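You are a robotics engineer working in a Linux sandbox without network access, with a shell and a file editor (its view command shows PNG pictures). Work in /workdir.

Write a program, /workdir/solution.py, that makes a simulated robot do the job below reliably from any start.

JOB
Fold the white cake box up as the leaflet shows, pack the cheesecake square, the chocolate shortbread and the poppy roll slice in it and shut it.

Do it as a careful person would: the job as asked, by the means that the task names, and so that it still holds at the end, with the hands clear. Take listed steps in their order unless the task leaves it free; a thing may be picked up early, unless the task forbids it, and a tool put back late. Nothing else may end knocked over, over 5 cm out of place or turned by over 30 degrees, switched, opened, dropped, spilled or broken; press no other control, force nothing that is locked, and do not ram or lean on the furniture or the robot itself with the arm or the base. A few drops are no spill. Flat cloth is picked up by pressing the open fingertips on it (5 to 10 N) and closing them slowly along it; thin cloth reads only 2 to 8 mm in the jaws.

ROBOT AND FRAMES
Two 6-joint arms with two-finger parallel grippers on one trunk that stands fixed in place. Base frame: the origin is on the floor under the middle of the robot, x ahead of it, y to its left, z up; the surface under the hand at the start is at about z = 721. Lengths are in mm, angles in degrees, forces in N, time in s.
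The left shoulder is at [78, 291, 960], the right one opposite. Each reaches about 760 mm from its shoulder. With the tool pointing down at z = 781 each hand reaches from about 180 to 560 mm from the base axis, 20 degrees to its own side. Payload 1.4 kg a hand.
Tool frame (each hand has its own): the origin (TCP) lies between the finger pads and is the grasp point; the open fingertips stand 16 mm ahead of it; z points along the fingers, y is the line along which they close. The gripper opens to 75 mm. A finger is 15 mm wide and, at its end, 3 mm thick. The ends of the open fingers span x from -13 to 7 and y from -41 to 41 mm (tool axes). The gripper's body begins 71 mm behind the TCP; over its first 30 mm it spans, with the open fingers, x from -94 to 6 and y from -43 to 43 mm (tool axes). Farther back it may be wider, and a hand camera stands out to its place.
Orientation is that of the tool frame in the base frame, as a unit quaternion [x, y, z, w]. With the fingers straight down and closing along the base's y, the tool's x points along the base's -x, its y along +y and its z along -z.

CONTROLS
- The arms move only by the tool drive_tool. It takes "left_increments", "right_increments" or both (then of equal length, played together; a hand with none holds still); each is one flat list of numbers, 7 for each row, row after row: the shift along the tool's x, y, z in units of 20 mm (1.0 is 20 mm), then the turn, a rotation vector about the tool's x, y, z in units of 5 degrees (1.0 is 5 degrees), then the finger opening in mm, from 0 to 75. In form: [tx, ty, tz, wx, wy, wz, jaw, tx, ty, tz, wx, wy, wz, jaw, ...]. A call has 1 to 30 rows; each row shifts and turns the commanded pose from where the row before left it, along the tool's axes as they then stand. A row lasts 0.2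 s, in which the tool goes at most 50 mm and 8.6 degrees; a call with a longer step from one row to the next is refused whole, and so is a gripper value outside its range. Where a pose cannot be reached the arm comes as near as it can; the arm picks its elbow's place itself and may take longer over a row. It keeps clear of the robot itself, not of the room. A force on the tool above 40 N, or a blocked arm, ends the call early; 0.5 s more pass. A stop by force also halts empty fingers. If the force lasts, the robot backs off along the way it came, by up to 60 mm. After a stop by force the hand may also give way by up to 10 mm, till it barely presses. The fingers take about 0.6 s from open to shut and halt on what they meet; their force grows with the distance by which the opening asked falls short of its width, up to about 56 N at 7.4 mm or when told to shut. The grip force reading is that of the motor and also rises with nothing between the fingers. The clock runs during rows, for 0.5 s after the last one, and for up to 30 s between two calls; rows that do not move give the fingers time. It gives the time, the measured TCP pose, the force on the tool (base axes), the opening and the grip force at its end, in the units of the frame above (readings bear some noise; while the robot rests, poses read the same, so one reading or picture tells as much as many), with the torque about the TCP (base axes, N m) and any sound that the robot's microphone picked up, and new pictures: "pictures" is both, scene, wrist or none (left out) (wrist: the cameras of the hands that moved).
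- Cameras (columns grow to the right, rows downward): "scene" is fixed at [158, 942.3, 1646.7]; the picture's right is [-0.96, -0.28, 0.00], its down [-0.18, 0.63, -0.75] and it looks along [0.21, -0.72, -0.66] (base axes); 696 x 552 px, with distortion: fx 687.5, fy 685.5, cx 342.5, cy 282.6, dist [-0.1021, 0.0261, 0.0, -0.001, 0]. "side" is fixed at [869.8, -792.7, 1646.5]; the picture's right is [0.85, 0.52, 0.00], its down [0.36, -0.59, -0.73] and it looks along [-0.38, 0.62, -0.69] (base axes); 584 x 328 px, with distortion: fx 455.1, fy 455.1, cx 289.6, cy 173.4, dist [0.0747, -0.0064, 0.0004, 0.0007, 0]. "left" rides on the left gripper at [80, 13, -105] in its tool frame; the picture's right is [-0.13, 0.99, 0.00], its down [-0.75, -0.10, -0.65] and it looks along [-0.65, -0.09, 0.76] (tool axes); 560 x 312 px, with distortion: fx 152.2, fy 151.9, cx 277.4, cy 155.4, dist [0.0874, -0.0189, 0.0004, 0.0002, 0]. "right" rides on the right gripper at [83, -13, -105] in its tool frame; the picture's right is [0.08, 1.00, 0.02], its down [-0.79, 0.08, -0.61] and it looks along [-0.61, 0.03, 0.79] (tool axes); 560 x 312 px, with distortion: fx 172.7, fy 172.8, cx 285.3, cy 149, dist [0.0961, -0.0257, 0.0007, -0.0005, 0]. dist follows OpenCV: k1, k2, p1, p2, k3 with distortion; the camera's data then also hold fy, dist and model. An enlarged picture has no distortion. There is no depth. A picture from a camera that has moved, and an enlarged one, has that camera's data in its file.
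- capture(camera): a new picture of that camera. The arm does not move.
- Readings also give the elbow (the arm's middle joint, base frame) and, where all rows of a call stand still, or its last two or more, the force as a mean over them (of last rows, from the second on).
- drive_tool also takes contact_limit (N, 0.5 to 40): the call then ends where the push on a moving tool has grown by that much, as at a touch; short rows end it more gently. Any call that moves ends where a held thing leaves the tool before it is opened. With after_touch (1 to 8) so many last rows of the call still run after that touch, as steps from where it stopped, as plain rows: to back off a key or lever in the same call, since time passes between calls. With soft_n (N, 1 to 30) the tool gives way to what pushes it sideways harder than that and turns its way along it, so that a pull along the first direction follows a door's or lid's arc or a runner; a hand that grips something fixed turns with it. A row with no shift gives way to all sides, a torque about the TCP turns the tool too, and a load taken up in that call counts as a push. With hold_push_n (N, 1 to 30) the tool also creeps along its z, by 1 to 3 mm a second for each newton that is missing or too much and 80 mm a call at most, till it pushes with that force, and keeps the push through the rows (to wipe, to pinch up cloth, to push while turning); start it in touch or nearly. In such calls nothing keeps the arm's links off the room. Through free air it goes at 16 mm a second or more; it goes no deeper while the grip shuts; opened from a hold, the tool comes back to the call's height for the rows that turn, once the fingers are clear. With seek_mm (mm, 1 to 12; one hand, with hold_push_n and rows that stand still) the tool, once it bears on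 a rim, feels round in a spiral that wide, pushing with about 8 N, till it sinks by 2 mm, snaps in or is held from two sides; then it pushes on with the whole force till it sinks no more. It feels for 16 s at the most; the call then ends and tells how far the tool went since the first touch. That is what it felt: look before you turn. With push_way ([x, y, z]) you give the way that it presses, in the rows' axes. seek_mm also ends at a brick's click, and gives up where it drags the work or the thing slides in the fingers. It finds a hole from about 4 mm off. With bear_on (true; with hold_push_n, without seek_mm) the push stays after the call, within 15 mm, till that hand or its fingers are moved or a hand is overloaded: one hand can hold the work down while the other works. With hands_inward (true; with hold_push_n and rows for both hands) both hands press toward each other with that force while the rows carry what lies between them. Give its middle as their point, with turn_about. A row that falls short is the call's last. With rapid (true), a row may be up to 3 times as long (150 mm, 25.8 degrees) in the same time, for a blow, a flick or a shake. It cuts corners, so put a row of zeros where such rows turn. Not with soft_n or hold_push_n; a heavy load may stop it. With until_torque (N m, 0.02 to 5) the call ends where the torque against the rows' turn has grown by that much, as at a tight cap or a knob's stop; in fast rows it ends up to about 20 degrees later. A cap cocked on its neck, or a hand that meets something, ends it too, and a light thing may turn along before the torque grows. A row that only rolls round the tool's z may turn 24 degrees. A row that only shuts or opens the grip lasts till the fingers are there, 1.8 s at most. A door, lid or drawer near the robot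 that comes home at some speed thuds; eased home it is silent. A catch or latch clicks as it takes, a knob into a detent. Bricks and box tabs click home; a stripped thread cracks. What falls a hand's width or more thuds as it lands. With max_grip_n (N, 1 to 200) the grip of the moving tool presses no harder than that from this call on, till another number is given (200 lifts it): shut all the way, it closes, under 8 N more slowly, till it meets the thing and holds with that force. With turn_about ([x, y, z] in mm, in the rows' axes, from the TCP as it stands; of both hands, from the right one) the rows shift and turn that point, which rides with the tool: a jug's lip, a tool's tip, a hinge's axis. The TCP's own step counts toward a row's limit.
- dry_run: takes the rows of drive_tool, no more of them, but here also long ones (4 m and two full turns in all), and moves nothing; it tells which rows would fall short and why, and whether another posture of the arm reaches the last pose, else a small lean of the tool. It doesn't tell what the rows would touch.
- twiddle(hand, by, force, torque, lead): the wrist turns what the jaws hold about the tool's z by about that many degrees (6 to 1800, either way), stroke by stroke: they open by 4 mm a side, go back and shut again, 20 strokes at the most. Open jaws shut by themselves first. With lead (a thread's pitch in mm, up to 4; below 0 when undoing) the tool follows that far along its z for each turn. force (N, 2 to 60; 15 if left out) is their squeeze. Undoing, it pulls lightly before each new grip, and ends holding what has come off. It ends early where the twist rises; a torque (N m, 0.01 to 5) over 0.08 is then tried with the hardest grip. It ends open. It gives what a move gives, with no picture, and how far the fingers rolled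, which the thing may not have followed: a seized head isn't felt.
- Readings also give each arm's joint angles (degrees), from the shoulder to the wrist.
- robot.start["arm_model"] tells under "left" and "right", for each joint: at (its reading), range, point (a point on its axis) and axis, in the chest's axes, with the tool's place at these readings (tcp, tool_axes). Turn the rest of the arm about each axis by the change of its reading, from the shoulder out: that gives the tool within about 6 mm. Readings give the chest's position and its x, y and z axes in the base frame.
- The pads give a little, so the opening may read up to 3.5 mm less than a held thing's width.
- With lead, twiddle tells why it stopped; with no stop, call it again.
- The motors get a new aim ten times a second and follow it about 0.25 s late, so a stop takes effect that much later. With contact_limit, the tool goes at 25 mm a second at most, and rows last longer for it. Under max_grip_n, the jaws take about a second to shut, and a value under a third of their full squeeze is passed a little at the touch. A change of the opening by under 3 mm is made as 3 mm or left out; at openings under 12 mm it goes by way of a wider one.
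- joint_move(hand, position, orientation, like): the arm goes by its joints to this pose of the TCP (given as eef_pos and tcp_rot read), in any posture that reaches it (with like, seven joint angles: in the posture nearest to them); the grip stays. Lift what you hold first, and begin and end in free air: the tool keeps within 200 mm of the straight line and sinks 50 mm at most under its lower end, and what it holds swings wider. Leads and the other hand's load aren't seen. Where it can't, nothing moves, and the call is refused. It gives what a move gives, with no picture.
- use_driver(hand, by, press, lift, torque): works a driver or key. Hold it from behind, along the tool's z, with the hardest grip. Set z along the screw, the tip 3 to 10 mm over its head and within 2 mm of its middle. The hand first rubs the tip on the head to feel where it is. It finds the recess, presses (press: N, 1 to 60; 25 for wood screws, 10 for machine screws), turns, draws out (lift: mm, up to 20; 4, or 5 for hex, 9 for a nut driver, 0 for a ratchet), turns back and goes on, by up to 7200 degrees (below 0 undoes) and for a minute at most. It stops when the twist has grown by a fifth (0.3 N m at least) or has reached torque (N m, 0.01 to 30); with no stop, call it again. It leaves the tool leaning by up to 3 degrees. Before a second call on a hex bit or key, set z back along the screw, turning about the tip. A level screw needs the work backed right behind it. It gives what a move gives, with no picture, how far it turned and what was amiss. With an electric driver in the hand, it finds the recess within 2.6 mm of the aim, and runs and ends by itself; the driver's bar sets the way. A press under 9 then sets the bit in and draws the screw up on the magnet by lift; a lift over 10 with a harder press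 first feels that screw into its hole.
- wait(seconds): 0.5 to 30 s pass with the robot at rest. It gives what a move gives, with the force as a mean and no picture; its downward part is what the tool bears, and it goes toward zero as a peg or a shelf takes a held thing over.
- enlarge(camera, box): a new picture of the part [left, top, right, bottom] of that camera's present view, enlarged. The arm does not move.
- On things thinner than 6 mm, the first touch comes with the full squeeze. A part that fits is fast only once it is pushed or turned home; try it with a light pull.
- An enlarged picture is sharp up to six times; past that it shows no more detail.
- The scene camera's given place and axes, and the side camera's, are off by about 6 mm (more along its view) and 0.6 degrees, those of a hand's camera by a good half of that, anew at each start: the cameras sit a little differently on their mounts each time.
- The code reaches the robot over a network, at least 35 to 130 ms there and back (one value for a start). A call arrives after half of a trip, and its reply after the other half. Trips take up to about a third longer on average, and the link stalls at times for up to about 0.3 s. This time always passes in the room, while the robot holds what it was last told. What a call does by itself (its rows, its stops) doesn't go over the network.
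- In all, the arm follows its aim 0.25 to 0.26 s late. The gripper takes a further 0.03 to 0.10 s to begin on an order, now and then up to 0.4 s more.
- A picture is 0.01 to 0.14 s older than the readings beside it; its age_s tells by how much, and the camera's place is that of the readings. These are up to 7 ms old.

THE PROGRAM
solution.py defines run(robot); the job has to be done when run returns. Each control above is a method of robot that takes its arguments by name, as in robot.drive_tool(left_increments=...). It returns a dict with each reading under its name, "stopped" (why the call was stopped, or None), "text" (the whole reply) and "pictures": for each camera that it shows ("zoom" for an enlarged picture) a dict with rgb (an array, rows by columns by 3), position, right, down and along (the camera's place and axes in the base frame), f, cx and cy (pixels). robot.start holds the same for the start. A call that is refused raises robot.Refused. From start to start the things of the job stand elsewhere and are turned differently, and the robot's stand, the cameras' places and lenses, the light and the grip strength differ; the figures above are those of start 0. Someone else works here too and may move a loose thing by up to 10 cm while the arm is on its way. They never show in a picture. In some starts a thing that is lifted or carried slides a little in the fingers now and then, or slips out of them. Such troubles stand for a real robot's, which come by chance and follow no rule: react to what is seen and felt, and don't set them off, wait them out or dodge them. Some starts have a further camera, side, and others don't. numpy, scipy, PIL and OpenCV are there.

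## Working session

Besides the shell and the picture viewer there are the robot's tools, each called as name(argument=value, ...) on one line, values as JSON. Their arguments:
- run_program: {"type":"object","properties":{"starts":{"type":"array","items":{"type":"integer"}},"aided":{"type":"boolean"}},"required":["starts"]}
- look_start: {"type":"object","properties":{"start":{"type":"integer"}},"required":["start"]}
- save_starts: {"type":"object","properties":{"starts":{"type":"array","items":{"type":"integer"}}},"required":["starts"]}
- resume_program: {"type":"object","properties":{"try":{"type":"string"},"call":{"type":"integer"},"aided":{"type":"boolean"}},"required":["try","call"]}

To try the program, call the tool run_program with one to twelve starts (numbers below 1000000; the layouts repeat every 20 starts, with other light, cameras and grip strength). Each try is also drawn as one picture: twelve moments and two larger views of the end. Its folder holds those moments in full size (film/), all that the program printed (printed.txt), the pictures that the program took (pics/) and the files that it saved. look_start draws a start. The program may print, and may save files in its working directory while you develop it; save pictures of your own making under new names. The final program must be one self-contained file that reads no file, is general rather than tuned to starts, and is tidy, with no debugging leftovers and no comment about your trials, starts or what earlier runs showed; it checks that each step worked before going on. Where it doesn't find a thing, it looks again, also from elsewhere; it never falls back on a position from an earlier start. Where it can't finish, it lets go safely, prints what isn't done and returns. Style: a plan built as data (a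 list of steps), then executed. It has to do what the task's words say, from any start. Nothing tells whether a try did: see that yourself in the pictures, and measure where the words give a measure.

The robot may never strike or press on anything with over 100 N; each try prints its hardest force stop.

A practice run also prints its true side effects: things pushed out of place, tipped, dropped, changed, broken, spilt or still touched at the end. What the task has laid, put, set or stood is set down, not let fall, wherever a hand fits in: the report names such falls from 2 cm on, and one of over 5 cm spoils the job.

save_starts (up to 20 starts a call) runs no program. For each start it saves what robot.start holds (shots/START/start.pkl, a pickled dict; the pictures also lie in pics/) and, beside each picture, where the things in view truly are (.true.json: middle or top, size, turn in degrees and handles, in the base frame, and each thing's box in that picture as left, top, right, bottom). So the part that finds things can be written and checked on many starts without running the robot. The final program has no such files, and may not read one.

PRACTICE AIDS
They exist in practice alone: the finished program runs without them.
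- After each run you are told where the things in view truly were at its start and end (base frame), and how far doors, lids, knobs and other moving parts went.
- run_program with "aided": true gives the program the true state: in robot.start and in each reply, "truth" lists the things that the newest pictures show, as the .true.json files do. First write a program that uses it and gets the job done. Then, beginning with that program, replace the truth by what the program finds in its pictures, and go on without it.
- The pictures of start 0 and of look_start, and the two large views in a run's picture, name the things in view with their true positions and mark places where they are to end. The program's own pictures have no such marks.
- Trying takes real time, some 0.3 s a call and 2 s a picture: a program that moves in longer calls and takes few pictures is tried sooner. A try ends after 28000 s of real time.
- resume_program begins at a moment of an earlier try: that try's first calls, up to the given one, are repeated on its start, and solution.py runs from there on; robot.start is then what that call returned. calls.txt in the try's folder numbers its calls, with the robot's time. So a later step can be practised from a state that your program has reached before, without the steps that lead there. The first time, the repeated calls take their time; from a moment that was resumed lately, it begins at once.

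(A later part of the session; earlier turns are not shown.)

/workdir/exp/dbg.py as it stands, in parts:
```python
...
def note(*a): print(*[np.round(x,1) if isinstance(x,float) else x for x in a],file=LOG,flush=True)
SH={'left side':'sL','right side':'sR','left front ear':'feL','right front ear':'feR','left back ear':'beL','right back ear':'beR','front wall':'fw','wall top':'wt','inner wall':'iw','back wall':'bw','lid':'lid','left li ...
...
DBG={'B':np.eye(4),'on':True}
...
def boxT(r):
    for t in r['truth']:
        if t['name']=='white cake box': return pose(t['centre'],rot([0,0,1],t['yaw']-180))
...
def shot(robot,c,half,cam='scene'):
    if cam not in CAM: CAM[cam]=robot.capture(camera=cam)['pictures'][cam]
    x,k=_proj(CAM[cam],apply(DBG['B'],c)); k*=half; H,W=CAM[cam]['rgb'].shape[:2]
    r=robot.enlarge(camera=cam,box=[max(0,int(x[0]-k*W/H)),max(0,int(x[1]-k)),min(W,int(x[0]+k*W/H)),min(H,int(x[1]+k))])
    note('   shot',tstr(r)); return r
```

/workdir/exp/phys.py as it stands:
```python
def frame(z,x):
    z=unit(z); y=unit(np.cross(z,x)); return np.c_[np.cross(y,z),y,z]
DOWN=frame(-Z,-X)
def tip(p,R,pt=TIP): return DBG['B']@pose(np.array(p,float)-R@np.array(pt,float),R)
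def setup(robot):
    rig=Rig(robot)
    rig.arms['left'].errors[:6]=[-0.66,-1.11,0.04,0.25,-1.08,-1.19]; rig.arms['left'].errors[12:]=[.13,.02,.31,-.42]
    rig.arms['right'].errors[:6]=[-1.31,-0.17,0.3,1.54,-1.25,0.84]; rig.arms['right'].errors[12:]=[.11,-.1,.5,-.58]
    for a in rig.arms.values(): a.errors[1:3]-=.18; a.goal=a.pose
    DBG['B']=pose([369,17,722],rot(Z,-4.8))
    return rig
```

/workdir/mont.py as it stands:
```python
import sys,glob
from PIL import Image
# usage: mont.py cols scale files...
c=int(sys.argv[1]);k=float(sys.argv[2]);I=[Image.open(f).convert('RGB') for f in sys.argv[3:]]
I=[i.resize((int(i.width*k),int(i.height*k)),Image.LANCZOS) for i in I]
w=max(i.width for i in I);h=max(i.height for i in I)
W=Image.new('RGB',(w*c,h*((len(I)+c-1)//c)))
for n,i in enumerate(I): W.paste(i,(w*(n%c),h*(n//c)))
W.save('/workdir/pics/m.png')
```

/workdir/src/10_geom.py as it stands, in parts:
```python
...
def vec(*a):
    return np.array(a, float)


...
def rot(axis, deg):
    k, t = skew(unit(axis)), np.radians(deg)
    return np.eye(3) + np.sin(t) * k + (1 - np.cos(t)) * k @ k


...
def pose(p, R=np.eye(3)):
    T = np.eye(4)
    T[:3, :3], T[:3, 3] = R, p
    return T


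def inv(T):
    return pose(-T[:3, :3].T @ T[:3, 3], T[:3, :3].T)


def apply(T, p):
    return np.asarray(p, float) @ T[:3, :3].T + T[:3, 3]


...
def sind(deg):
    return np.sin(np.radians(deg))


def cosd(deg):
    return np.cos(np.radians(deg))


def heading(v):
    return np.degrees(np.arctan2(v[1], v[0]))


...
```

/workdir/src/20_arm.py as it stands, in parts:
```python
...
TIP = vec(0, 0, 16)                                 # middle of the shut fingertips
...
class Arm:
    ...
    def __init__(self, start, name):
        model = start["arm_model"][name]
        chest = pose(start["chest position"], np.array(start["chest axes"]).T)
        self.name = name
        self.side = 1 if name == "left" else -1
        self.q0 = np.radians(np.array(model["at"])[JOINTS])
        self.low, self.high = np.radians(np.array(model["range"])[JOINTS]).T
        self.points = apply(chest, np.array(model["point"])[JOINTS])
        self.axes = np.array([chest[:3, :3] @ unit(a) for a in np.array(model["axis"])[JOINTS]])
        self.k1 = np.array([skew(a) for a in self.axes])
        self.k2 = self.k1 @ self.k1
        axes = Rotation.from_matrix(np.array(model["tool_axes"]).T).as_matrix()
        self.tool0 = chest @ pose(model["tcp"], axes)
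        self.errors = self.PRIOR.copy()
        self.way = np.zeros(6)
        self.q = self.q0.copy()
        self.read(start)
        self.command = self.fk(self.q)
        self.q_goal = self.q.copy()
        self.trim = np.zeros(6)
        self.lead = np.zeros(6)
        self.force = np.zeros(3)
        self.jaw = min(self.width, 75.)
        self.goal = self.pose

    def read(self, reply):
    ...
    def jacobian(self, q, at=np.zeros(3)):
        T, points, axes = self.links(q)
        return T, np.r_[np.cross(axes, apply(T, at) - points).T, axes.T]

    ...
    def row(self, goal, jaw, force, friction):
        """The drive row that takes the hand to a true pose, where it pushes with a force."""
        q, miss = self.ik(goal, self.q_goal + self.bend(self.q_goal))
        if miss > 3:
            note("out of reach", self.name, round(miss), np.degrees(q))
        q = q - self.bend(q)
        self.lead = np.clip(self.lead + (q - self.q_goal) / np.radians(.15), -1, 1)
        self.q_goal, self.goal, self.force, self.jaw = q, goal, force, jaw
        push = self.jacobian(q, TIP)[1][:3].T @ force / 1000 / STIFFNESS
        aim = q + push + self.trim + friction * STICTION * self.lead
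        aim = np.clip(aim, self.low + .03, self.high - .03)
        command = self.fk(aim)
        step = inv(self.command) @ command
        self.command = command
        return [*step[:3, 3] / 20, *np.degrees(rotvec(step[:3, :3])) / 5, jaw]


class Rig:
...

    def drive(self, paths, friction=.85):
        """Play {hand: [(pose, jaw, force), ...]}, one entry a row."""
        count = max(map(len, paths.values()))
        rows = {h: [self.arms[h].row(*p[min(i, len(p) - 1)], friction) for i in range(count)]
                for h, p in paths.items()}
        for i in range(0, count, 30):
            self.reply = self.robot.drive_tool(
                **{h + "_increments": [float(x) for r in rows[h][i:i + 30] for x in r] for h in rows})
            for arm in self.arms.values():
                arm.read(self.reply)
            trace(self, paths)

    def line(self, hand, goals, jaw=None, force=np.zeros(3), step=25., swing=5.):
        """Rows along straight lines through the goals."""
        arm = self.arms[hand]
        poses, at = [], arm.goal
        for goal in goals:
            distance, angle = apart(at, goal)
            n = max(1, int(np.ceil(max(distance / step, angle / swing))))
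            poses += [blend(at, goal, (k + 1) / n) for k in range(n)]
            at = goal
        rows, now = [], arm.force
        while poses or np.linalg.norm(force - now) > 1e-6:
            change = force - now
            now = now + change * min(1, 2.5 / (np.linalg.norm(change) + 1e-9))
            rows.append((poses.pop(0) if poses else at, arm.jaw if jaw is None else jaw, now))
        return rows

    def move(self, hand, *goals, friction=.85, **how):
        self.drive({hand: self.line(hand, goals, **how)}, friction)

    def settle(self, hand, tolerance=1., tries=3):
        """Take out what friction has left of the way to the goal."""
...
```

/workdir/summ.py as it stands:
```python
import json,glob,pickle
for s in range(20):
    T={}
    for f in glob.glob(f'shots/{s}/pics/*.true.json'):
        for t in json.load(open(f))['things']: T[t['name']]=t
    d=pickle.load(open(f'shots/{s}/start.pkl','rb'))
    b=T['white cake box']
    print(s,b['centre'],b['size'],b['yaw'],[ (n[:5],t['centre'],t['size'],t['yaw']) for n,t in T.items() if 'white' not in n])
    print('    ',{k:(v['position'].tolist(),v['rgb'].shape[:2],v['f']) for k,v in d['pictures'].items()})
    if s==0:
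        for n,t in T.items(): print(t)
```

```bash
cd /workdir && python3 - <<'E'
s=open('src/20_arm.py').read()
s=s.replace("self.force = np.zeros(3)","self.force = np.zeros(6)")
s=s.replace("self.jacobian(q, TIP)[1][:3].T @ force / 1000","self.jacobian(q, TIP)[1].T @ force / 1000")
s=s.replace("def drive(self, paths, friction=.85):","def drive(self, paths, friction=.85, **options):")
s=s.replace("for h in rows})","for h in rows}, **options)")
s=s.replace("force=np.zeros(3), step","force=np.zeros(6), step").replace("2.5 / (np.linalg.norm(change) + 1e-9)","2.5 / (np.linalg.norm(change[:3]) + 1e-9)")
open('src/20_arm.py','w').write(s)
E
cat >> exp/phys.py <<'E'
def W(R,*pf):
    """wrench from (tool point, box-frame force) pairs; R tool in box frame"""
    Rb=DBG['B'][:3,:3]; w=np.zeros(6)
    for p,f in pf: f=Rb@np.array(f,float); w+=np.r_[f,np.cross(Rb@R@(np.array(p)-TIP),f)]
    return w
def ang(r,n):
    for t in r['truth']:
        if SH.get(t['name'][15:])==n: return t['now']
E
cat > exp/e7.py <<'E'
def run(robot):
    rig=setup(robot); L=rig.arms['left']; DBG['on']=False
    rig.move('right',tip([0,-300,150],DOWN),jaw=75)
    R0=frame(-Z,-Y); v=40
    rig.move('left',tip([106.5,v,40],R0),jaw=75)
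    rig.move('left',tip([106.5,v,10],R0),step=8)
    DBG['on']=True
    rig.settle('left')
    pin=(0,37,16); pout=(0,-37,16)
    R1=rot(Y,1.2)@R0
    rig.move('left',tip([106.5,v,-1],R1),step=4,force=W(R1,(pin,-3*Z),(pout,-1*Z)))
    rig.move('left',tip([106.5,v,-1],R1),step=4,force=W(R1,(pin,-10*Z),(pout,-1.5*Z)))
    u0=apply(inv(DBG['B'])@L.pose,(0,L.width/2,16))[0]; note('u0',u0)
    w=138-u0; pin=(0,w/2,16); pout=(0,-w/2,16)
    rig.drive({'left':[(tip([u0,v,0],R1,pin),0,W(R1,(pin,-10*Z),(pout,-1.5*Z)))]*8},max_grip_n=8)
    shot(robot,[80,v,0],100)
    for top in (15,30,45,60):
        rows=[]
        for a in np.linspace(top-10,top,3):
            d=vec(86-u0+52*cosd(a),52*sind(a)); w=np.linalg.norm(d); R=rot(Y,-heading(d))@R1; pin=(0,w/2,16); pout=(0,-w/2,16)
            rows.append((tip([u0,v,0],R,pin),0,W(R,(pin,-10*Z))))
        rig.drive({'left':rows})
        shot(robot,[80,v,0],100)
    robot.capture(camera='left')
    rig.move('left',L.goal,jaw=75)
    rig.move('left',pose([0,0,60])@L.goal,jaw=75)
    shot(robot,[80,v,0],100)
    robot.wait(seconds=20)
    shot(robot,[80,v,0],100)
E
cat > mk <<'E'
#!/bin/bash
cat src/10_geom.py src/20_arm.py exp/dbg.py exp/phys.py exp/$1.py > solution.py
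E
chmod +x mk; ./mk e7
```

```text
(no output)
```

run_program(starts=[12], aided=true)

```text
start 12: the program ran to its end; ended at 44 s after 24 calls; force stops 0; side effects: none; picture: runs/013_start12/film.png
truly, at the start (base frame, mm): white cake box middle [369.0, 17.0, 722.0], turned 175.0 degrees; cheesecake square middle [599.0, 23.0, 734.0], turned -178.0 degrees; white cake box inside top [369.0, 16.0, 723.0], turned 175.0 degrees; chocolate shortbread middle [590.0, 114.0, 732.0], turned -84.0 degrees; poppy roll slice middle [575.0, -102.0, 732.0], turned -52.0 degrees; white cake box front wall middle [379.0, 132.0, 722.0], turned to -0.0 degrees (shut 90.0, open 0.0); white cake box wall top middle [381.0, 161.0, 722.0], turned to -0.0 degrees (shut 90.0, open 0.0); white cake box lid middle [350.0, -210.0, 722.0], turned to 0.0 degrees (shut 90.0, open 0.0); white cake box inner wall middle [384.0, 188.0, 722.0], turned to -0.0 degrees (shut 90.0, open 0.0); white cake box back wall middle [359.0, -98.0, 722.0], turned to -0.0 degrees (shut 90.0, open 0.0); white cake box right front ear middle [268.0, 142.0, 722.0], turned to -0.0 degrees (shut 90.0, open 0.0); white cake box left lid wing middle [452.0, -222.0, 722.0], turned to 0.0 degrees (shut 90.0, open 0.0); white cake box right lid wing middle [247.0, -205.0, 722.0], turned to 0.0 degrees (shut 90.0, open 0.0); white cake box left front ear middle [490.0, 124.0, 722.0], turned to -0.0 degrees (shut 90.0, open 0.0); white cake box left back ear middle [471.0, -107.0, 722.0], turned to 0.0 degrees (shut 90.0, open 0.0); white cake box right back ear middle [248.0, -88.0, 722.0], turned to 0.0 degrees (shut 90.0, open 0.0)
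truly, at the end (base frame, mm): white cake box middle [369.0, 21.0, 722.0], turned 175.0 degrees; cheesecake square middle [599.0, 23.0, 734.0], turned -178.0 degrees; white cake box inside top [369.0, 20.0, 723.0], turned 175.0 degrees; chocolate shortbread middle [590.0, 114.0, 732.0], turned -84.0 degrees; poppy roll slice middle [575.0, -102.0, 732.0], turned -52.0 degrees; white cake box left side middle [481.0, 12.0, 722.0], turned to 0.1 degrees (shut 90.0, open 0.0); white cake box left front ear middle [490.0, 128.0, 722.0], turned to 0.0 degrees (shut 90.0, open 0.0); white cake box front wall middle [379.0, 137.0, 722.0], turned to 0.0 degrees (shut 90.0, open 0.0); white cake box wall top middle [381.0, 165.0, 722.0], turned to -0.0 degrees (shut 90.0, open 0.0); white cake box lid flap middle [342.0, -313.0, 722.0], turned to 0.0 degrees (shut 90.0, open 0.0); white cake box inner wall middle [383.0, 193.0, 722.0], turned to 0.0 degrees (shut 90.0, open 0.0); white cake box lid middle [351.0, -206.0, 722.0], turned to 0.0 degrees (shut 90.0, open 0.0); white cake box left back ear middle [471.0, -102.0, 722.0], turned to 0.0 degrees (shut 90.0, open 0.0); white cake box back wall middle [360.0, -94.0, 722.0], turned to -0.0 degrees (shut 90.0, open 0.0); white cake box left lid wing middle [454.0, -218.0, 722.0], turned to 0.0 degrees (shut 90.0, open 0.0); white cake box right lid wing middle [248.0, -201.0, 722.0], turned to 0.0 degrees (shut 90.0, open 0.0)
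truly, parts that move: white cake box front wall turns from 90 (shut) to 0 (open) degrees: -0 at the start, -0 to -0 on the way, 0 at the end; white cake box wall top turns from 90 (shut) to 0 (open) degrees: -0 at the start, -0 to -0 on the way, -0 at the end; white cake box lid turns from 90 (shut) to 0 (open) degrees: 0 at the start, 0 to 0 on the way, 0 at the end; white cake box inner wall turns from 90 (shut) to 0 (open) degrees: -0 at the start, -0 to -0 on the way, 0 at the end; white cake box back wall turns from 90 (shut) to 0 (open) degrees: -0 at the start, -0 to -0 on the way, -0 at the end; white cake box right front ear turns from 90 (shut) to 0 (open) degrees: -0 at the start, -0 to -0 on the way, 0 at the end; white cake box left lid wing turns from 90 (shut) to 0 (open) degrees: 0 at the start, 0 to 0 on the way, 0 at the end; white cake box right lid wing turns from 90 (shut) to 0 (open) degrees: 0 at the start, 0 to 0 on the way, 0 at the end
```

```bash
cd /workdir && cat $(./last)log.txt; python3 mont.py 4 0.6 $(./last)pics/*zoom.png $(ls $(./last)pics/*left.png | tail -1)
```

```text
  t8 l:[107.2 40.0 10.8] e[0.7 -0.0 0.8] F[0.8 -0.2 0.9] w75 box[369,17,722] y-5 t0  
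  t9 l:[107.1 40.0 10.8] e[0.6 0.0 0.8] F[0.9 0.2 0.5] w75 box[369,17,722] y-5 t0  
  t10 l:[101.2 42.6 -2.8] e[-5.3 2.6 -1.8] F[-8.9 4.6 4.5] w75 box[369,17,722] y-5 t0  
  t11 l:[101.4 43.2 -4.1] e[-5.1 3.2 -3.1] F[-0.6 0.5 12.1] w75 box[369,17,722] y-5 t0  
u0 64.0
  t13 l:[101.0 43.3 -3.2] e[0.1 3.3 -2.4] F[3.7 -1.5 8.4] w67 box[369,17,722] y-5 t0  
   shot box[369,17,722] y-5 t0 
  t17 l:[88.2 44.8 -0.1] e[-12.1 4.8 -6.0] F[2.0 -1.6 8.1] w23 box[375,18,722] y-5 t0  
   shot box[375,18,722] y-5 t0 
  t18 l:[81.6 45.4 -0.5] e[-16.1 5.4 -12.8] F[2.7 -0.8 6.1] w0 box[378,18,722] y-6 t0  
   shot box[378,18,722] y-6 t0 
  t19 l:[81.1 45.3 0.5] e[-12.7 5.3 -17.3] F[5.5 -3.1 1.8] w0 box[378,18,722] y-6 t0  
   shot box[378,18,722] y-6 t0 
  t20 l:[71.1 49.6 0.3] e[-17.4 9.6 -21.7] F[2.4 -1.3 5.2] w0 box[371,22,722] y-5 t0  
   shot box[371,22,722] y-5 t0 
  t22 l:[97.0 46.0 28.5] e[8.6 6.0 6.5] F[-1.8 2.3 1.3] w75 box[370,21,722] y-5 t0  
  t23 l:[88.6 46.3 78.4] e[0.1 6.3 -3.6] F[-0.4 2.2 -4.5] w75 box[369,21,722] y-5 t0  
   shot box[369,21,722] y-5 t0 
   shot box[369,21,722] y-5 t0 
```

View /workdir/pics/m.png

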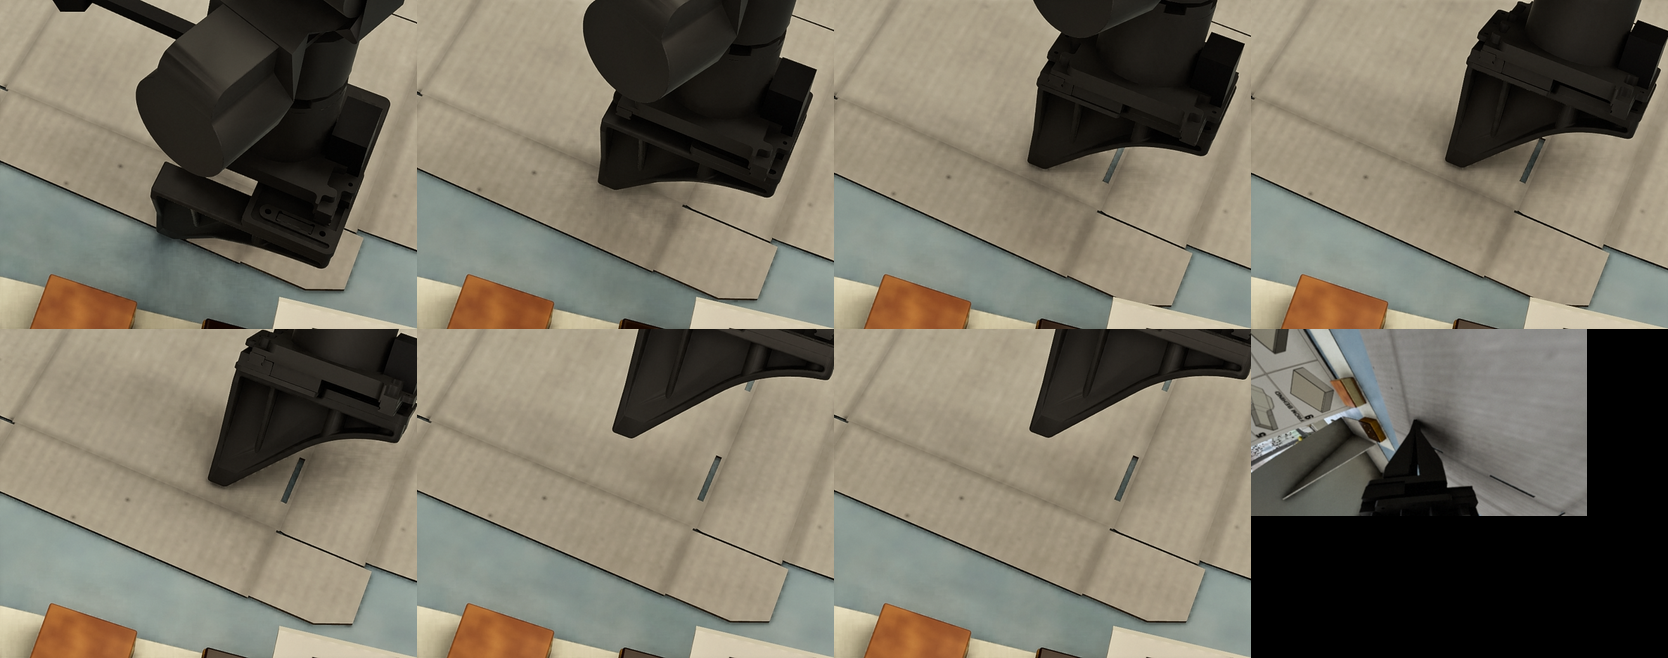

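```bash
cd /workdir && cat > exp/e7.py <<'E'
def run(robot):
    rig=setup(robot); L=rig.arms['left']; DBG['on']=False
    rig.move('right',tip([0,-300,150],DOWN),jaw=75)
    R0=frame(-Z,-Y); v=40
    def here(p): return apply(inv(DBG['B'])@L.pose,p)
    for press,grip in ((15,12),(20,20),(10,8),(25,30)):
        note('TRY',press,grip); DBG['on']=False
        pin=(0,36,16); pout=(0,-36,16)
        Ra=rot(Y,5)@R0; R1=rot(Y,1.2)@R0
        rig.drive({'left':rig.line('left',[tip([146,v,40],Ra,pout)],jaw=72)},max_grip_n=grip)
        rig.move('left',tip([146,v,-3],Ra,pout),step=6)
        DBG['on']=True
        rig.move('left',tip([134,v,-3],Ra,pout),step=3,force=W(Ra,(pout,(-1.5,0,-1))))
        p=here(pout)
        rig.move('left',tip([p[0],p[1],-3],R1,pout),swing=2,force=W(R1,(pout,(-1,0,-2))))
        rig.move('left',L.goal,force=W(R1,(pin,-press*Z),(pout,(-1,0,-2))))
        rig.drive({'left':[(L.goal,0,L.force)]*6})
        r=shot(robot,[80,v,0],100); DBG['B']=boxT(r)
        w=L.width; u0=138-w; p=here((0,w/2,16)); p[2]=-1
        for top in (20,40):
            rows=[]
            for a in np.linspace(top-13,top,3):
                d=vec(86-u0+52*cosd(a),52*sind(a)); w=np.linalg.norm(d); R=rot(Y,-heading(d))@R1; pin=(0,w/2,16); pout=(0,-w/2,16)
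                rows.append((tip(p,R,pin),0,W(R,(pin,-press*Z))))
            rig.drive({'left':rows})
            r=shot(robot,[80,v,0],100)
            if (ang(r,'sL') or 0)<3: break
        else: break
        rig.move('left',pose([0,0,60])@L.goal)
        r=shot(robot,[80,v,0],100); DBG['B']=boxT(r)
    else: return
    robot.capture(camera='left')
    rig.move('left',L.goal,jaw=75)
    rig.move('left',pose([0,0,80])@L.goal,jaw=75)
    r=shot(robot,[80,v,0],100); DBG['B']=boxT(r)
    for top in (90,105,120,135):
        note('TOP',top)
        rig.move('left',tip([100,v,70],R0),tip([100,v,8],R0),jaw=75)
        rig.drive({'left':[(tip([100-2*i,v,8],R0),70-10*i,np.zeros(6)) for i in range(8)]+[(tip([86,v,8],R0),0,np.zeros(6))]*3},max_grip_n=20)
        R=rot(Y,90-top)@R0
        rig.move('left',tip([86,v,0],R,(0,0,24)))
        r=shot(robot,[80,v,0],100)
        rig.move('left',L.goal,L.goal,L.goal,L.goal,jaw=75)
        rig.move('left',tip([90,v,20],R0),tip([90,v,90],R0))
        r=shot(robot,[80,v,0],100); DBG['B']=boxT(r)
        robot.wait(seconds=20)
        shot(robot,[80,v,0],100)
E
./mk e7
```

```text
(no output)
```

run_program(starts=[12], aided=true)

```text
start 12: the program ran to its end; ended at 168 s after 64 calls; force stops 0; side effects: none; picture: runs/014_start12/film.png
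truly, at the start (base frame, mm): white cake box middle [369.0, 17.0, 722.0], turned 175.0 degrees; cheesecake square middle [599.0, 23.0, 734.0], turned -178.0 degrees; white cake box inside top [369.0, 16.0, 723.0], turned 175.0 degrees; chocolate shortbread middle [590.0, 114.0, 732.0], turned -84.0 degrees; poppy roll slice middle [575.0, -102.0, 732.0], turned -52.0 degrees; white cake box front wall middle [379.0, 132.0, 722.0], turned to -0.0 degrees (shut 90.0, open 0.0); white cake box wall top middle [381.0, 161.0, 722.0], turned to -0.0 degrees (shut 90.0, open 0.0); white cake box lid middle [350.0, -210.0, 722.0], turned to 0.0 degrees (shut 90.0, open 0.0); white cake box inner wall middle [384.0, 188.0, 722.0], turned to -0.0 degrees (shut 90.0, open 0.0); white cake box back wall middle [359.0, -98.0, 722.0], turned to -0.0 degrees (shut 90.0, open 0.0); white cake box right front ear middle [268.0, 142.0, 722.0], turned to -0.0 degrees (shut 90.0, open 0.0); white cake box left lid wing middle [452.0, -222.0, 722.0], turned to 0.0 degrees (shut 90.0, open 0.0); white cake box right lid wing middle [247.0, -205.0, 722.0], turned to 0.0 degrees (shut 90.0, open 0.0); white cake box left front ear middle [490.0, 124.0, 722.0], turned to -0.0 degrees (shut 90.0, open 0.0); white cake box left back ear middle [471.0, -107.0, 722.0], turned to 0.0 degrees (shut 90.0, open 0.0); white cake box right back ear middle [248.0, -88.0, 722.0], turned to 0.0 degrees (shut 90.0, open 0.0)
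truly, at the end (base frame, mm): white cake box middle [352.0, 15.0, 722.0], turned 178.0 degrees; cheesecake square middle [599.0, 23.0, 734.0], turned -178.0 degrees; white cake box inside top [352.0, 14.0, 723.0], turned 178.0 degrees; chocolate shortbread middle [590.0, 114.0, 732.0], turned -84.0 degrees; poppy roll slice middle [575.0, -102.0, 732.0], turned -52.0 degrees; white cake box left side middle [464.0, 11.0, 724.0], turned to 4.7 degrees (shut 90.0, open 0.0); white cake box left front ear middle [468.0, 127.0, 724.0], turned to -0.0 degrees (shut 90.0, open 0.0); white cake box front wall middle [357.0, 131.0, 722.0], turned to 0.0 degrees (shut 90.0, open 0.0); white cake box lid flap middle [338.0, -320.0, 722.0], turned to 0.0 degrees (shut 90.0, open 0.0); white cake box wall top middle [358.0, 159.0, 722.0], turned to -0.0 degrees (shut 90.0, open 0.0); white cake box lid middle [343.0, -212.0, 722.0], turned to 0.0 degrees (shut 90.0, open 0.0); white cake box left back ear middle [459.0, -104.0, 724.0], turned to 0.0 degrees (shut 90.0, open 0.0); white cake box inner wall middle [359.0, 187.0, 722.0], turned to -0.0 degrees (shut 90.0, open 0.0); white cake box left lid wing middle [446.0, -220.0, 722.0], turned to 0.0 degrees (shut 90.0, open 0.0); white cake box right lid wing middle [240.0, -212.0, 722.0], turned to 0.0 degrees (shut 90.0, open 0.0); white cake box back wall middle [347.0, -101.0, 722.0], turned to -0.0 degrees (shut 90.0, open 0.0)
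truly, parts that move: white cake box front wall turns from 90 (shut) to 0 (open) degrees: -0 at the start, -0 to 0.1 on the way, 0 at the end; white cake box wall top turns from 90 (shut) to 0 (open) degrees: -0 at the start, -0 to -0 on the way, -0 at the end; white cake box lid turns from 90 (shut) to 0 (open) degrees: 0 at the start, 0 to 0 on the way, 0 at the end; white cake box inner wall turns from 90 (shut) to 0 (open) degrees: -0 at the start, -0 to -0 on the way, -0 at the end; white cake box back wall turns from 90 (shut) to 0 (open) degrees: -0 at the start, -0 to -0 on the way, -0 at the end; white cake box right front ear turns from 90 (shut) to 0 (open) degrees: -0 at the start, -0 to -0 on the way, 0 at the end; white cake box left lid wing turns from 90 (shut) to 0 (open) degrees: 0 at the start, 0 to 0 on the way, 0 at the end; white cake box right lid wing turns from 90 (shut) to 0 (open) degrees: 0 at the start, 0 to 0 on the way, 0 at the end
```

```bash
cd /workdir && cat $(./last)log.txt; python3 mont.py 5 0.5 $(./last)pics/*zoom.png $(ls $(./last)pics/*left.png | tail -1)
```

```text
TRY 15 12
  t10 l:[102.0 42.0 -0.7] e[3.9 2.0 -0.8] F[7.5 -2.3 0.1] w72 box[369,17,722] y-5 t0  
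  t10 l:[100.9 42.7 -1.4] e[-1.0 0.7 0.8] F[9.1 -3.8 0.5] w72 box[368,17,722] y-5 t0  
  t13 l:[99.0 44.1 -4.7] e[-2.9 2.0 -2.4] F[-3.9 1.4 14.5] w72 box[368,17,722] y-5 t0  
  t19 l:[98.2 44.0 -4.3] e[-3.7 2.0 -2.1] F[-1.1 1.7 15.5] w68 box[368,18,722] y-5 t0  
   shot box[368,18,722] y-5 t0 
  t21 l:[91.5 43.4 3.4] e[-6.3 0.1 -3.8] F[0.4 0.3 12.2] w50 box[369,18,722] y-5 t0 sL=1  
   shot box[369,18,722] y-5 t0 sL=1 
  t23 l:[95.4 46.0 59.9] e[-2.3 2.7 -7.3] F[3.7 -2.2 -2.7] w22 box[366,21,722] y-4 t0 sL=1  
   shot box[366,21,722] y-4 t0 sL=1 
TRY 20 20
  t28 l:[99.2 41.3 -0.4] e[1.1 1.3 -0.5] F[6.3 -1.9 0.0] w72 box[366,21,722] y-4 t0 sL=1  
  t29 l:[98.0 42.1 -1.7] e[-1.0 0.9 0.6] F[6.0 -1.1 -0.3] w72 box[365,21,722] y-4 t0 sL=1  
  t31 l:[96.3 43.1 -5.5] e[-2.7 1.9 -3.3] F[3.8 -0.5 20.0] w72 box[364,21,722] y-4 t0 sL=1  
  t38 l:[96.3 43.0 -5.2] e[-2.7 1.8 -3.0] F[2.0 -1.6 18.0] w70 box[364,22,722] y-4 t0 sL=1  
   shot box[364,22,722] y-4 t0 sL=1 
  t39 l:[94.9 43.5 3.8] e[-2.1 1.4 -3.4] F[5.3 -2.7 13.7] w65 box[364,22,722] y-4 t0 sL=22  
   shot box[364,22,722] y-4 t0 sL=22 
  t40 l:[87.2 44.0 6.7] e[-5.5 1.9 -8.4] F[4.0 -1.6 15.1] w47 box[363,22,722] y-4 t0 sL=6  
   shot box[363,22,722] y-4 t0 sL=6 
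  t42 l:[103.5 41.7 21.8] e[10.9 -0.5 6.7] F[0.0 0.4 -0.7] w75 box[362,22,722] y-3 t0 sL=6  
  t44 l:[93.7 46.6 93.7] e[1.0 4.5 -1.4] F[-0.5 0.7 -3.0] w75 box[362,22,722] y-3 t0 sL=6  
   shot box[362,22,722] y-3 t0 sL=6 
TOP 90
  t46 l:[101.4 39.5 11.0] e[1.4 -0.5 3.0] F[-0.2 0.1 2.9] w75 box[362,22,722] y-3 t0 sL=6  
  t49 l:[85.0 43.1 3.0] e[-1.0 3.1 -5.0] F[3.2 -2.1 -3.1] w36 box[362,22,722] y-3 t0 sL=5  
  t50 l:[85.1 43.1 2.6] e[-0.9 3.1 -5.4] F[2.0 0.1 -0.8] w24 box[362,22,722] y-3 t0 sL=5  
   shot box[362,22,722] y-3 t0 sL=5 
  t52 l:[85.2 43.1 2.6] e[-0.8 3.1 -5.4] F[-1.4 1.5 0.7] w75 box[370,25,722] y-5 t0 sL=5  
  t53 l:[87.2 42.3 82.5] e[-2.8 2.3 -7.5] F[-1.9 0.1 -2.4] w75 box[370,25,722] y-5 t0 sL=5  
   shot box[370,25,722] y-5 t0 sL=5 
   shot box[370,25,722] y-5 t0 sL=5 
TOP 105
  t76 l:[100.6 39.6 11.8] e[0.6 -0.4 3.8] F[-3.7 1.4 2.1] w75 box[370,25,722] y-5 t0 sL=5  
  t78 l:[84.4 43.7 2.2] e[-1.6 3.7 -5.8] F[-0.8 1.5 -0.1] w36 box[370,25,722] y-5 t0 sL=5  
  t80 l:[82.4 43.3 4.3] e[-1.5 3.3 -3.5] F[-0.4 1.9 -0.5] w12 box[370,25,722] y-5 t0 sL=5  
   shot box[370,25,722] y-5 t0 sL=5 
  t82 l:[94.0 40.5 12.3] e[10.0 0.5 4.6] F[3.1 -1.0 -0.6] w75 box[366,23,722] y-4 t0 sL=5  
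  t84 l:[88.2 41.5 87.1] e[-1.8 1.5 -2.9] F[3.7 -1.7 -2.6] w75 box[366,23,722] y-4 t0 sL=5  
   shot box[366,23,722] y-4 t0 sL=5 
   shot box[366,23,722] y-4 t0 sL=5 
TOP 120
  t106 l:[100.8 39.5 11.1] e[0.8 -0.5 3.1] F[-0.2 -0.3 1.6] w75 box[366,23,722] y-4 t0 sL=5  
  t109 l:[85.3 43.7 4.4] e[-0.7 3.7 -3.6] F[4.2 -1.2 -1.9] w36 box[366,23,722] y-4 t0 sL=5  
  t111 l:[81.4 44.1 4.6] e[-0.6 4.1 -2.3] F[3.3 -2.2 -0.9] w0 box[367,23,722] y-4 t0 sL=5  
   shot box[367,23,722] y-4 t0 sL=5 
  t113 l:[99.2 40.5 22.8] e[17.2 0.5 15.8] F[0.4 -0.2 -0.1] w75 box[363,21,722] y-4 t0 sL=5  
  t115 l:[90.0 41.3 85.1] e[-0.0 1.3 -4.9] F[5.3 -3.5 -2.7] w75 box[360,20,722] y-4 t0 sL=5  
   shot box[360,20,722] y-4 t0 sL=5 
   shot box[360,20,722] y-4 t0 sL=5 
TOP 135
  t137 l:[103.0 40.7 9.8] e[3.0 0.7 1.8] F[-0.6 -0.1 0.8] w75 box[360,20,722] y-4 t0 sL=5  
  t140 l:[85.3 44.6 3.1] e[-0.7 4.6 -4.9] F[0.6 -0.3 -1.6] w34 box[357,19,722] y-3 t0 sL=5  
  t142 l:[82.3 43.7 6.0] e[1.9 3.7 0.3] F[1.5 -1.1 3.2] w0 box[359,19,722] y-3 t0 sL=5  
   shot box[359,19,722] y-3 t0 sL=5 
  t144 l:[101.4 40.0 30.4] e[21.1 -0.0 24.7] F[-1.1 1.7 5.3] w75 box[360,17,722] y-3 t0 sL=5  
  t147 l:[88.7 42.7 85.7] e[-1.3 2.7 -4.3] F[-1.9 -0.4 -2.4] w75 box[352,15,722] y-2 t0 sL=5  
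   shot box[352,15,722] y-2 t0 sL=5 
   shot box[352,15,722] y-2 t0 sL=5 
```

```bash
cd /workdir && cat > exp/e7.py <<'E'
def run(robot):
    rig=setup(robot); L=rig.arms['left']; DBG['on']=False
    rig.move('right',tip([0,-300,150],DOWN),jaw=75)
    R0=frame(-Z,-Y); v=40
    def here(p): return apply(inv(DBG['B'])@L.pose,p)
    def look():
        r=shot(robot,[80,v,0],100); return r
    a0=0
    for press,sq,top in ((20,3,25),(20,3,35),(20,3,45),(15,2,60)):
        note('TRY',press,sq,top); DBG['on']=False
        pin=(0,36,16); pout=(0,-36,16); ue=86+52*cosd(a0)
        Ra=rot(Y,5)@R0; R1=rot(Y,1.2)@R0
        rig.move('left',tip([ue+8,v,50],Ra,pout),jaw=72)
        rig.move('left',tip([ue+8,v,-3],Ra,pout),step=6)
        rig.move('left',tip([ue-4,v,-3],Ra,pout),step=3,force=W(Ra,(pout,(-1.5,0,-1))))
        p=here(pout)
        rig.move('left',tip([p[0],p[1],-3],R1,pout),swing=2,force=W(R1,(pout,(-1,0,-2))))
        rig.move('left',L.goal,force=W(R1,(pin,-press*Z),(pout,(-1,0,-2))))
        DBG['on']=True
        rig.drive({'left':[(L.goal,66,L.force)]*2})
        r=look(); DBG['B']=boxT(r)
        w=L.width; u0=ue-w; p=here((0,w/2,16)); p[2]=-1
        rows=[]
        for a in np.linspace(a0,top,5)[1:]:
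            d=vec(86-u0+52*cosd(a),52*sind(a)); h=52*sind(a0); w=np.sqrt(d@d-h*h); R=rot(Y,-heading(d)+heading((w,h)))@R1; pin=(0,w/2,16)
            rows.append((tip(p,R,pin),w-sq,W(R,(pin,-press*Z))))
        rig.drive({'left':rows}); note('grip',rig.reply['left_grasp_force'],L.jaw,L.width)
        r=look();  DBG['on']=False
        rig.move('left',L.goal,jaw=75)
        rig.move('left',pose([0,0,60])@L.goal)
        r=look(); DBG['B']=boxT(r); a0=ang(r,'sL')
    for top in (90,105,120,135,145):
        note('TOP',top); DBG['on']=False
        rig.move('left',tip([105,v,70],R0),tip([105,v,4],R0),jaw=75)
        DBG['on']=True
        rig.drive({'left':[(tip([105-2.5*i,v,4],R0),70-10*i,np.zeros(6)) for i in range(8)]+[(tip([86,v,4],R0),0,np.zeros(6))]*3})
        R=rot(Y,90-top)@R0
        rig.move('left',tip([86,v,0],R,(0,0,20)),force=W(R,(TIP,-2*Z)))
        r=look(); DBG['on']=False
        rig.move('left',L.goal,L.goal,jaw=10)
        rig.move('left',tip([86,v,10],R0),tip([90,v,20],R0))
        rig.move('left',tip([90,v,90],R0),jaw=60)
        r=look(); DBG['B']=boxT(r)
        robot.wait(seconds=20)
        look()
E
./mk e7
```

```text
(no output)
```

run_program(starts=[12], aided=true)

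```text
start 12: the program ran to its end; ended at 221 s after 100 calls; force stops 0; side effects: none; picture: runs/015_start12/film.png
truly, at the start (base frame, mm): white cake box middle [369.0, 17.0, 722.0], turned 175.0 degrees; cheesecake square middle [599.0, 23.0, 734.0], turned -178.0 degrees; white cake box inside top [369.0, 16.0, 723.0], turned 175.0 degrees; chocolate shortbread middle [590.0, 114.0, 732.0], turned -84.0 degrees; poppy roll slice middle [575.0, -102.0, 732.0], turned -52.0 degrees; white cake box front wall middle [379.0, 132.0, 722.0], turned to -0.0 degrees (shut 90.0, open 0.0); white cake box wall top middle [381.0, 161.0, 722.0], turned to -0.0 degrees (shut 90.0, open 0.0); white cake box lid middle [350.0, -210.0, 722.0], turned to 0.0 degrees (shut 90.0, open 0.0); white cake box inner wall middle [384.0, 188.0, 722.0], turned to -0.0 degrees (shut 90.0, open 0.0); white cake box back wall middle [359.0, -98.0, 722.0], turned to -0.0 degrees (shut 90.0, open 0.0); white cake box right front ear middle [268.0, 142.0, 722.0], turned to -0.0 degrees (shut 90.0, open 0.0); white cake box left lid wing middle [452.0, -222.0, 722.0], turned to 0.0 degrees (shut 90.0, open 0.0); white cake box right lid wing middle [247.0, -205.0, 722.0], turned to 0.0 degrees (shut 90.0, open 0.0); white cake box left front ear middle [490.0, 124.0, 722.0], turned to -0.0 degrees (shut 90.0, open 0.0); white cake box left back ear middle [471.0, -107.0, 722.0], turned to 0.0 degrees (shut 90.0, open 0.0); white cake box right back ear middle [248.0, -88.0, 722.0], turned to 0.0 degrees (shut 90.0, open 0.0)
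truly, at the end (base frame, mm): white cake box middle [331.0, 18.0, 722.0], turned 178.0 degrees; cheesecake square middle [599.0, 23.0, 734.0], turned -178.0 degrees; white cake box inside top [331.0, 17.0, 723.0], turned 178.0 degrees; chocolate shortbread middle [590.0, 114.0, 732.0], turned -84.0 degrees; poppy roll slice middle [575.0, -102.0, 732.0], turned -52.0 degrees; white cake box left side middle [424.0, 15.0, 747.0], turned to 73.9 degrees (shut 90.0, open 0.0); white cake box left front ear middle [428.0, 131.0, 746.0], turned to 0.0 degrees (shut 90.0, open 0.0); white cake box front wall middle [335.0, 134.0, 722.0], turned to 0.0 degrees (shut 90.0, open 0.0); white cake box wall top middle [336.0, 162.0, 722.0], turned to -0.0 degrees (shut 90.0, open 0.0); white cake box lid flap middle [319.0, -317.0, 722.0], turned to 0.0 degrees (shut 90.0, open 0.0); white cake box left back ear middle [420.0, -100.0, 746.0], turned to -0.7 degrees (shut 90.0, open 0.0); white cake box lid middle [323.0, -210.0, 722.0], turned to 0.0 degrees (shut 90.0, open 0.0); white cake box inner wall middle [337.0, 190.0, 722.0], turned to -0.0 degrees (shut 90.0, open 0.0); white cake box left lid wing middle [426.0, -217.0, 722.0], turned to 0.1 degrees (shut 90.0, open 0.0); white cake box back wall middle [327.0, -98.0, 722.0], turned to -0.0 degrees (shut 90.0, open 0.0); white cake box right lid wing middle [219.0, -210.0, 722.0], turned to 0.1 degrees (shut 90.0, open 0.0)
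truly, parts that move: white cake box front wall turns from 90 (shut) to 0 (open) degrees: -0 at the start, -0 to 0.2 on the way, 0 at the end; white cake box wall top turns from 90 (shut) to 0 (open) degrees: -0 at the start, -0 to -0 on the way, -0 at the end; white cake box lid turns from 90 (shut) to 0 (open) degrees: 0 at the start, -0.6 to 0.1 on the way, 0 at the end; white cake box inner wall turns from 90 (shut) to 0 (open) degrees: -0 at the start, -0 to -0 on the way, -0 at the end; white cake box back wall turns from 90 (shut) to 0 (open) degrees: -0 at the start, -0.2 to 0.3 on the way, -0 at the end; white cake box right front ear turns from 90 (shut) to 0 (open) degrees: -0 at the start, -0 to -0 on the way, -0 at the end; white cake box left lid wing turns from 90 (shut) to 0 (open) degrees: 0 at the start, 0 to 0.1 on the way, 0.1 at the end; white cake box right lid wing turns from 90 (shut) to 0 (open) degrees: 0 at the start, 0 to 0.1 on the way, 0.1 at the end
```

```bash
cd /workdir && cat $(./last)log.txt | cut -c1-130; python3 mont.py 5 0.5 $(./last)pics/*zoom.png 
```

```text
TRY 20 3 25
  t14 l:[98.8 44.3 -5.7] e[-4.5 2.6 -3.4] F[3.2 -0.5 20.2] w67 box[368,17,722] y-5 t0  
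   shot box[368,17,722] y-5 t0 
  t16 l:[93.3 45.4 4.9] e[-4.1 0.9 -4.4] F[4.2 -1.4 17.1] w65 box[368,17,722] y-5 t0 sL=26  
grip 8.9 62.8 64.9
   shot box[368,17,722] y-5 t0 sL=26 
   shot box[368,17,722] y-5 t0 sL=7 
TRY 20 3 35
  t29 l:[98.8 43.7 -5.8] e[-2.4 1.5 -3.5] F[3.5 -1.8 20.0] w67 box[368,18,722] y-5 t0 sL=7  
   shot box[368,18,722] y-5 t0 sL=7 
  t31 l:[92.6 43.6 6.1] e[-3.1 0.9 -4.4] F[2.4 -1.5 16.3] w62 box[368,18,722] y-5 t0 sL=35  
grip 6.2 62.0 62.0
   shot box[368,18,722] y-5 t0 sL=35 
   shot box[368,18,722] y-5 t0 sL=12 
TRY 20 3 45
  t44 l:[98.7 44.1 -6.6] e[-3.8 2.4 -4.3] F[5.1 -2.2 19.9] w66 box[368,18,722] y-4 t0 sL=12  
   shot box[368,18,722] y-4 t0 sL=12 
  t46 l:[91.8 42.7 7.2] e[-3.3 -0.3 -4.6] F[4.5 -1.9 15.7] w60 box[368,18,722] y-4 t0 sL=44  
grip 0.0 59.7 60.1
   shot box[368,18,722] y-4 t0 sL=44 
   shot box[368,18,722] y-4 t0 sL=17 
TRY 15 2 60
  t59 l:[97.3 42.5 -4.7] e[-0.9 0.9 -2.4] F[3.7 -0.7 16.5] w68 box[368,18,722] y-4 t0 sL=17  
   shot box[368,18,722] y-4 t0 sL=17 
  t60 l:[90.6 43.7 12.8] e[0.8 1.2 -1.7] F[2.7 -1.3 13.3] w61 box[367,19,722] y-4 t0 sL=49  
grip 0.1 59.4 60.9
   shot box[367,19,722] y-4 t0 sL=49 
   shot box[367,19,722] y-4 t0 sL=20 
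TOP 90
  t69 l:[99.2 38.8 27.3] e[13.2 -1.2 23.3] F[3.4 -1.9 7.8] w8 box[351,19,722] y-4 t0 sL=47  
  t70 l:[99.0 39.0 27.2] e[13.0 -1.0 23.2] F[5.9 -2.4 9.7] w8 box[351,19,722] y-4 t0 sL=47  
   shot box[351,19,722] y-4 t0 sL=47 
   shot box[345,19,722] y-3 t0 sL=21 
   shot box[345,19,722] y-3 t0 sL=21 
TOP 105
  t98 l:[83.1 36.0 32.6] e[-2.9 -4.0 28.6] F[-0.9 2.0 12.1] w1 box[341,15,722] y-3 t0 sL=87  
  t100 l:[91.4 29.1 31.9] e[6.5 -10.9 28.0] F[-3.2 -0.3 16.4] w1 box[359,9,722] y-5 t0 sL=106  
   shot box[359,9,722] y-5 t0 sL=106 
   shot box[340,18,722] y-2 t0 sL=51 
   shot box[340,18,722] y-2 t0 sL=51 
TOP 120
  t129 l:[92.2 41.8 2.7] e[6.2 1.8 -1.3] F[5.0 -1.8 -0.5] w2 box[347,18,722] y-3 t0 sL=90  
out of reach left 4 [ 31.9  40.6 111.1  15.2  97.4 118. ]
out of reach left 6 [ 33.1  39.  116.5   7.2 100.2 118. ]
out of reach left 7 [ 34.3  38.1 121.5  -1.1 103.1 118. ]
out of reach left 7 [ 35.7  37.8 126.1  -9.6 106.1 118. ]
  t130 l:[87.9 41.5 2.6] e[3.9 1.5 -0.9] F[4.4 -0.9 0.5] w2 box[344,20,722] y-4 t0 sL=118  
   shot box[344,20,722] y-4 t0 sL=118 
out of reach left 7 [ 35.7  37.8 126.1  -9.6 106.1 118. ]
out of reach left 7 [ 35.7  37.8 126.1  -9.6 106.1 118. ]
out of reach left 7 [ 34.3  37.9 121.5  -0.9 103.1 118. ]
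out of reach left 6 [ 33.1  38.7 116.5   7.5 100.2 118. ]
out of reach left 4 [ 31.9  40.1 111.   15.8  97.4 118. ]
   shot box[339,20,722] y-4 t0 sL=59 
   shot box[339,20,722] y-4 t0 sL=59 
TOP 135
  t160 l:[88.5 44.5 0.9] e[2.5 4.5 -3.1] F[4.1 -2.2 1.1] w2 box[343,21,722] y-4 t0 sL=90  
  t162 l:[84.9 40.4 4.9] e[1.7 0.4 2.0] F[2.2 0.3 10.3] w3 box[340,19,723] y-5 t1 sL=128 sR=1  
   shot box[340,19,723] y-5 t1 sL=129 sR=1 
   shot box[333,20,722] y-2 t0 sL=67 
   shot box[333,20,722] y-2 t0 sL=67 
TOP 145
  t192 l:[88.0 43.1 0.8] e[2.0 3.1 -3.2] F[3.9 -1.2 -0.1] w2 box[336,21,722] y-4 t0 sL=89 sR=1  
out of reach left 5 [ 32.1  39.8 113.   14.1  97.5 118. ]
out of reach left 7 [ 33.4  38.4 118.3   6.1 100.3 118. ]
out of reach left 8 [ 34.6  37.6 123.2  -2.2 103.2 118. ]
out of reach left 8 [ 36.   37.5 127.7 -10.8 106.2 118. ]
out of reach left 8 [ 37.3  38.2 131.7 -19.6 109.4 118. ]
out of reach left 6 [ 38.7  39.7 135.2 -28.8 112.6 118. ]
out of reach left 4 [ 40.1  42.1 138.1 -38.4 115.9 118. ]
  t196 l:[85.2 36.9 8.6] e[2.5 -3.1 6.3] F[0.8 5.6 18.1] w5 box[335,15,724] y-3 t2 sL=136 beL=-1 lid=-1 sR=2  
   shot box[335,15,724] y-3 t2 sL=136 beL=-1 lid=-1 sR=2 
out of reach left 4 [ 40.1  41.8 138.1 -38.2 115.9 118. ]
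out of reach left 6 [ 38.7  39.3 135.2 -28.5 112.6 118. ]
out of reach left 8 [ 37.3  37.7 131.7 -19.2 109.4 118. ]
out of reach left 8 [ 36.   36.9 127.7 -10.2 106.2 118. ]
out of reach left 8 [ 34.6  37.  123.2  -1.6 103.2 118. ]
out of reach left 7 [ 33.4  37.7 118.3   6.8 100.3 118. ]
out of reach left 5 [ 32.1  39.1 112.9  14.9  97.5 118. ]
   shot box[331,18,722] y-2 t0 sL=74 beL=-1 
   shot box[331,18,722] y-2 t0 sL=74 beL=-1 
```

```bash
cd /workdir
cat > exp/e8.py <<'E'
def run(robot):
    rig=setup(robot); L=rig.arms['left']; DBG['on']=False
    rig.move('right',tip([0,-300,150],DOWN),jaw=75)
    R0=frame(-Z,-Y); v=70
    def here(p): return apply(inv(DBG['B'])@L.pose,p)
    def look():
        r=shot(robot,[80,v,0],100); return r
    a0=0
    for press,sq,top in ((20,3,25),(15,3,55)):
        pin=(0,36,16); pout=(0,-36,16); ue=86+52*cosd(a0)
        Ra=rot(Y,5)@R0; R1=rot(Y,1.2)@R0
        rig.move('left',tip([ue+8,v,50],Ra,pout),jaw=72)
        rig.move('left',tip([ue+8,v,-3],Ra,pout),step=6)
        rig.move('left',tip([ue-4,v,-3],Ra,pout),step=3,force=W(Ra,(pout,(-1.5,0,-1))))
        p=here(pout)
        rig.move('left',tip([p[0],p[1],-3],R1,pout),swing=2,force=W(R1,(pout,(-1,0,-2))))
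        rig.move('left',L.goal,force=W(R1,(pin,-press*Z),(pout,(-1,0,-2))))
        rig.drive({'left':[(L.goal,66,L.force)]*2})
        w=L.width; u0=ue-w; p=here((0,w/2,16)); p[2]=-1
        rows=[]
        for a in np.linspace(a0,top,int(top/6)+1)[1:]:
            d=vec(86-u0+52*cosd(a),52*sind(a)); h=52*sind(a0); w=np.sqrt(d@d-h*h); R=rot(Y,-heading(d)+heading((w,h)))@R1; pin=(0,w/2,16)
            rows.append((tip(p,R,pin),w-sq,W(R,(pin,-press*Z))))
        rig.drive({'left':rows}); note('grip',rig.reply['left_grasp_force'],L.jaw,L.width)
        r=look()
        rig.move('left',L.goal,jaw=75)
        rig.move('left',pose([0,0,60])@L.goal)
        r=look(); DBG['B']=boxT(r); a0=ang(r,'sL')
    for top,hold,rep in ((100,0,1),(100,0,1),(100,60,1),(100,0,6),(115,0,1),(125,0,1),(125,60,1),(125,0,6)):
        note('TOP',top,hold,rep)
        ue=86+52*cosd(a0); h=52*sind(a0)-3
        rig.move('left',tip([ue-28,v,70],R0),tip([ue-28,v,3],R0),jaw=75)
        rows=[(tip([ue,v,3],R0,(0,-w/2,16)),w,np.zeros(6)) for w in (65,55)]
        for a in np.linspace(a0,90,10):
            w=h/np.tan(np.radians(a)); rows.append((tip([86+52*cosd(a),v,52*sind(a)],R0,(0,-w/2,16-h)),w,np.zeros(6)))
        rig.drive({'left':rows})
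        R=rot(Y,90-top)@R0
        for i in range(rep):
            rig.move('left',tip([86,v,0],rot(Y,20*(i>0))@R0,(0,0,16+52-h)),tip([86,v,0],R,(0,0,16+52-h)),force=W(R,(TIP,-2*Z)))
        for i in range(hold//30): robot.wait(seconds=30)
        r=look()
        rig.move('left',L.goal,L.goal,jaw=14)
        rig.move('left',tip([86,v,55-h],R0),tip([90,v,70],R0))
        r=look(); DBG['B']=boxT(r); a0=ang(r,'sL')
    note('LIFT')
    rig.move('left',tip([100,0,70],R0),tip([100,0,20],R0),jaw=70)
    rig.move('left',tip([86,0,20],R0),jaw=0,step=3)
    for z in (40,70): rig.move('left',tip([86,0,z],R0)); look()
E
./mk e8
```

```text
(no output)
```

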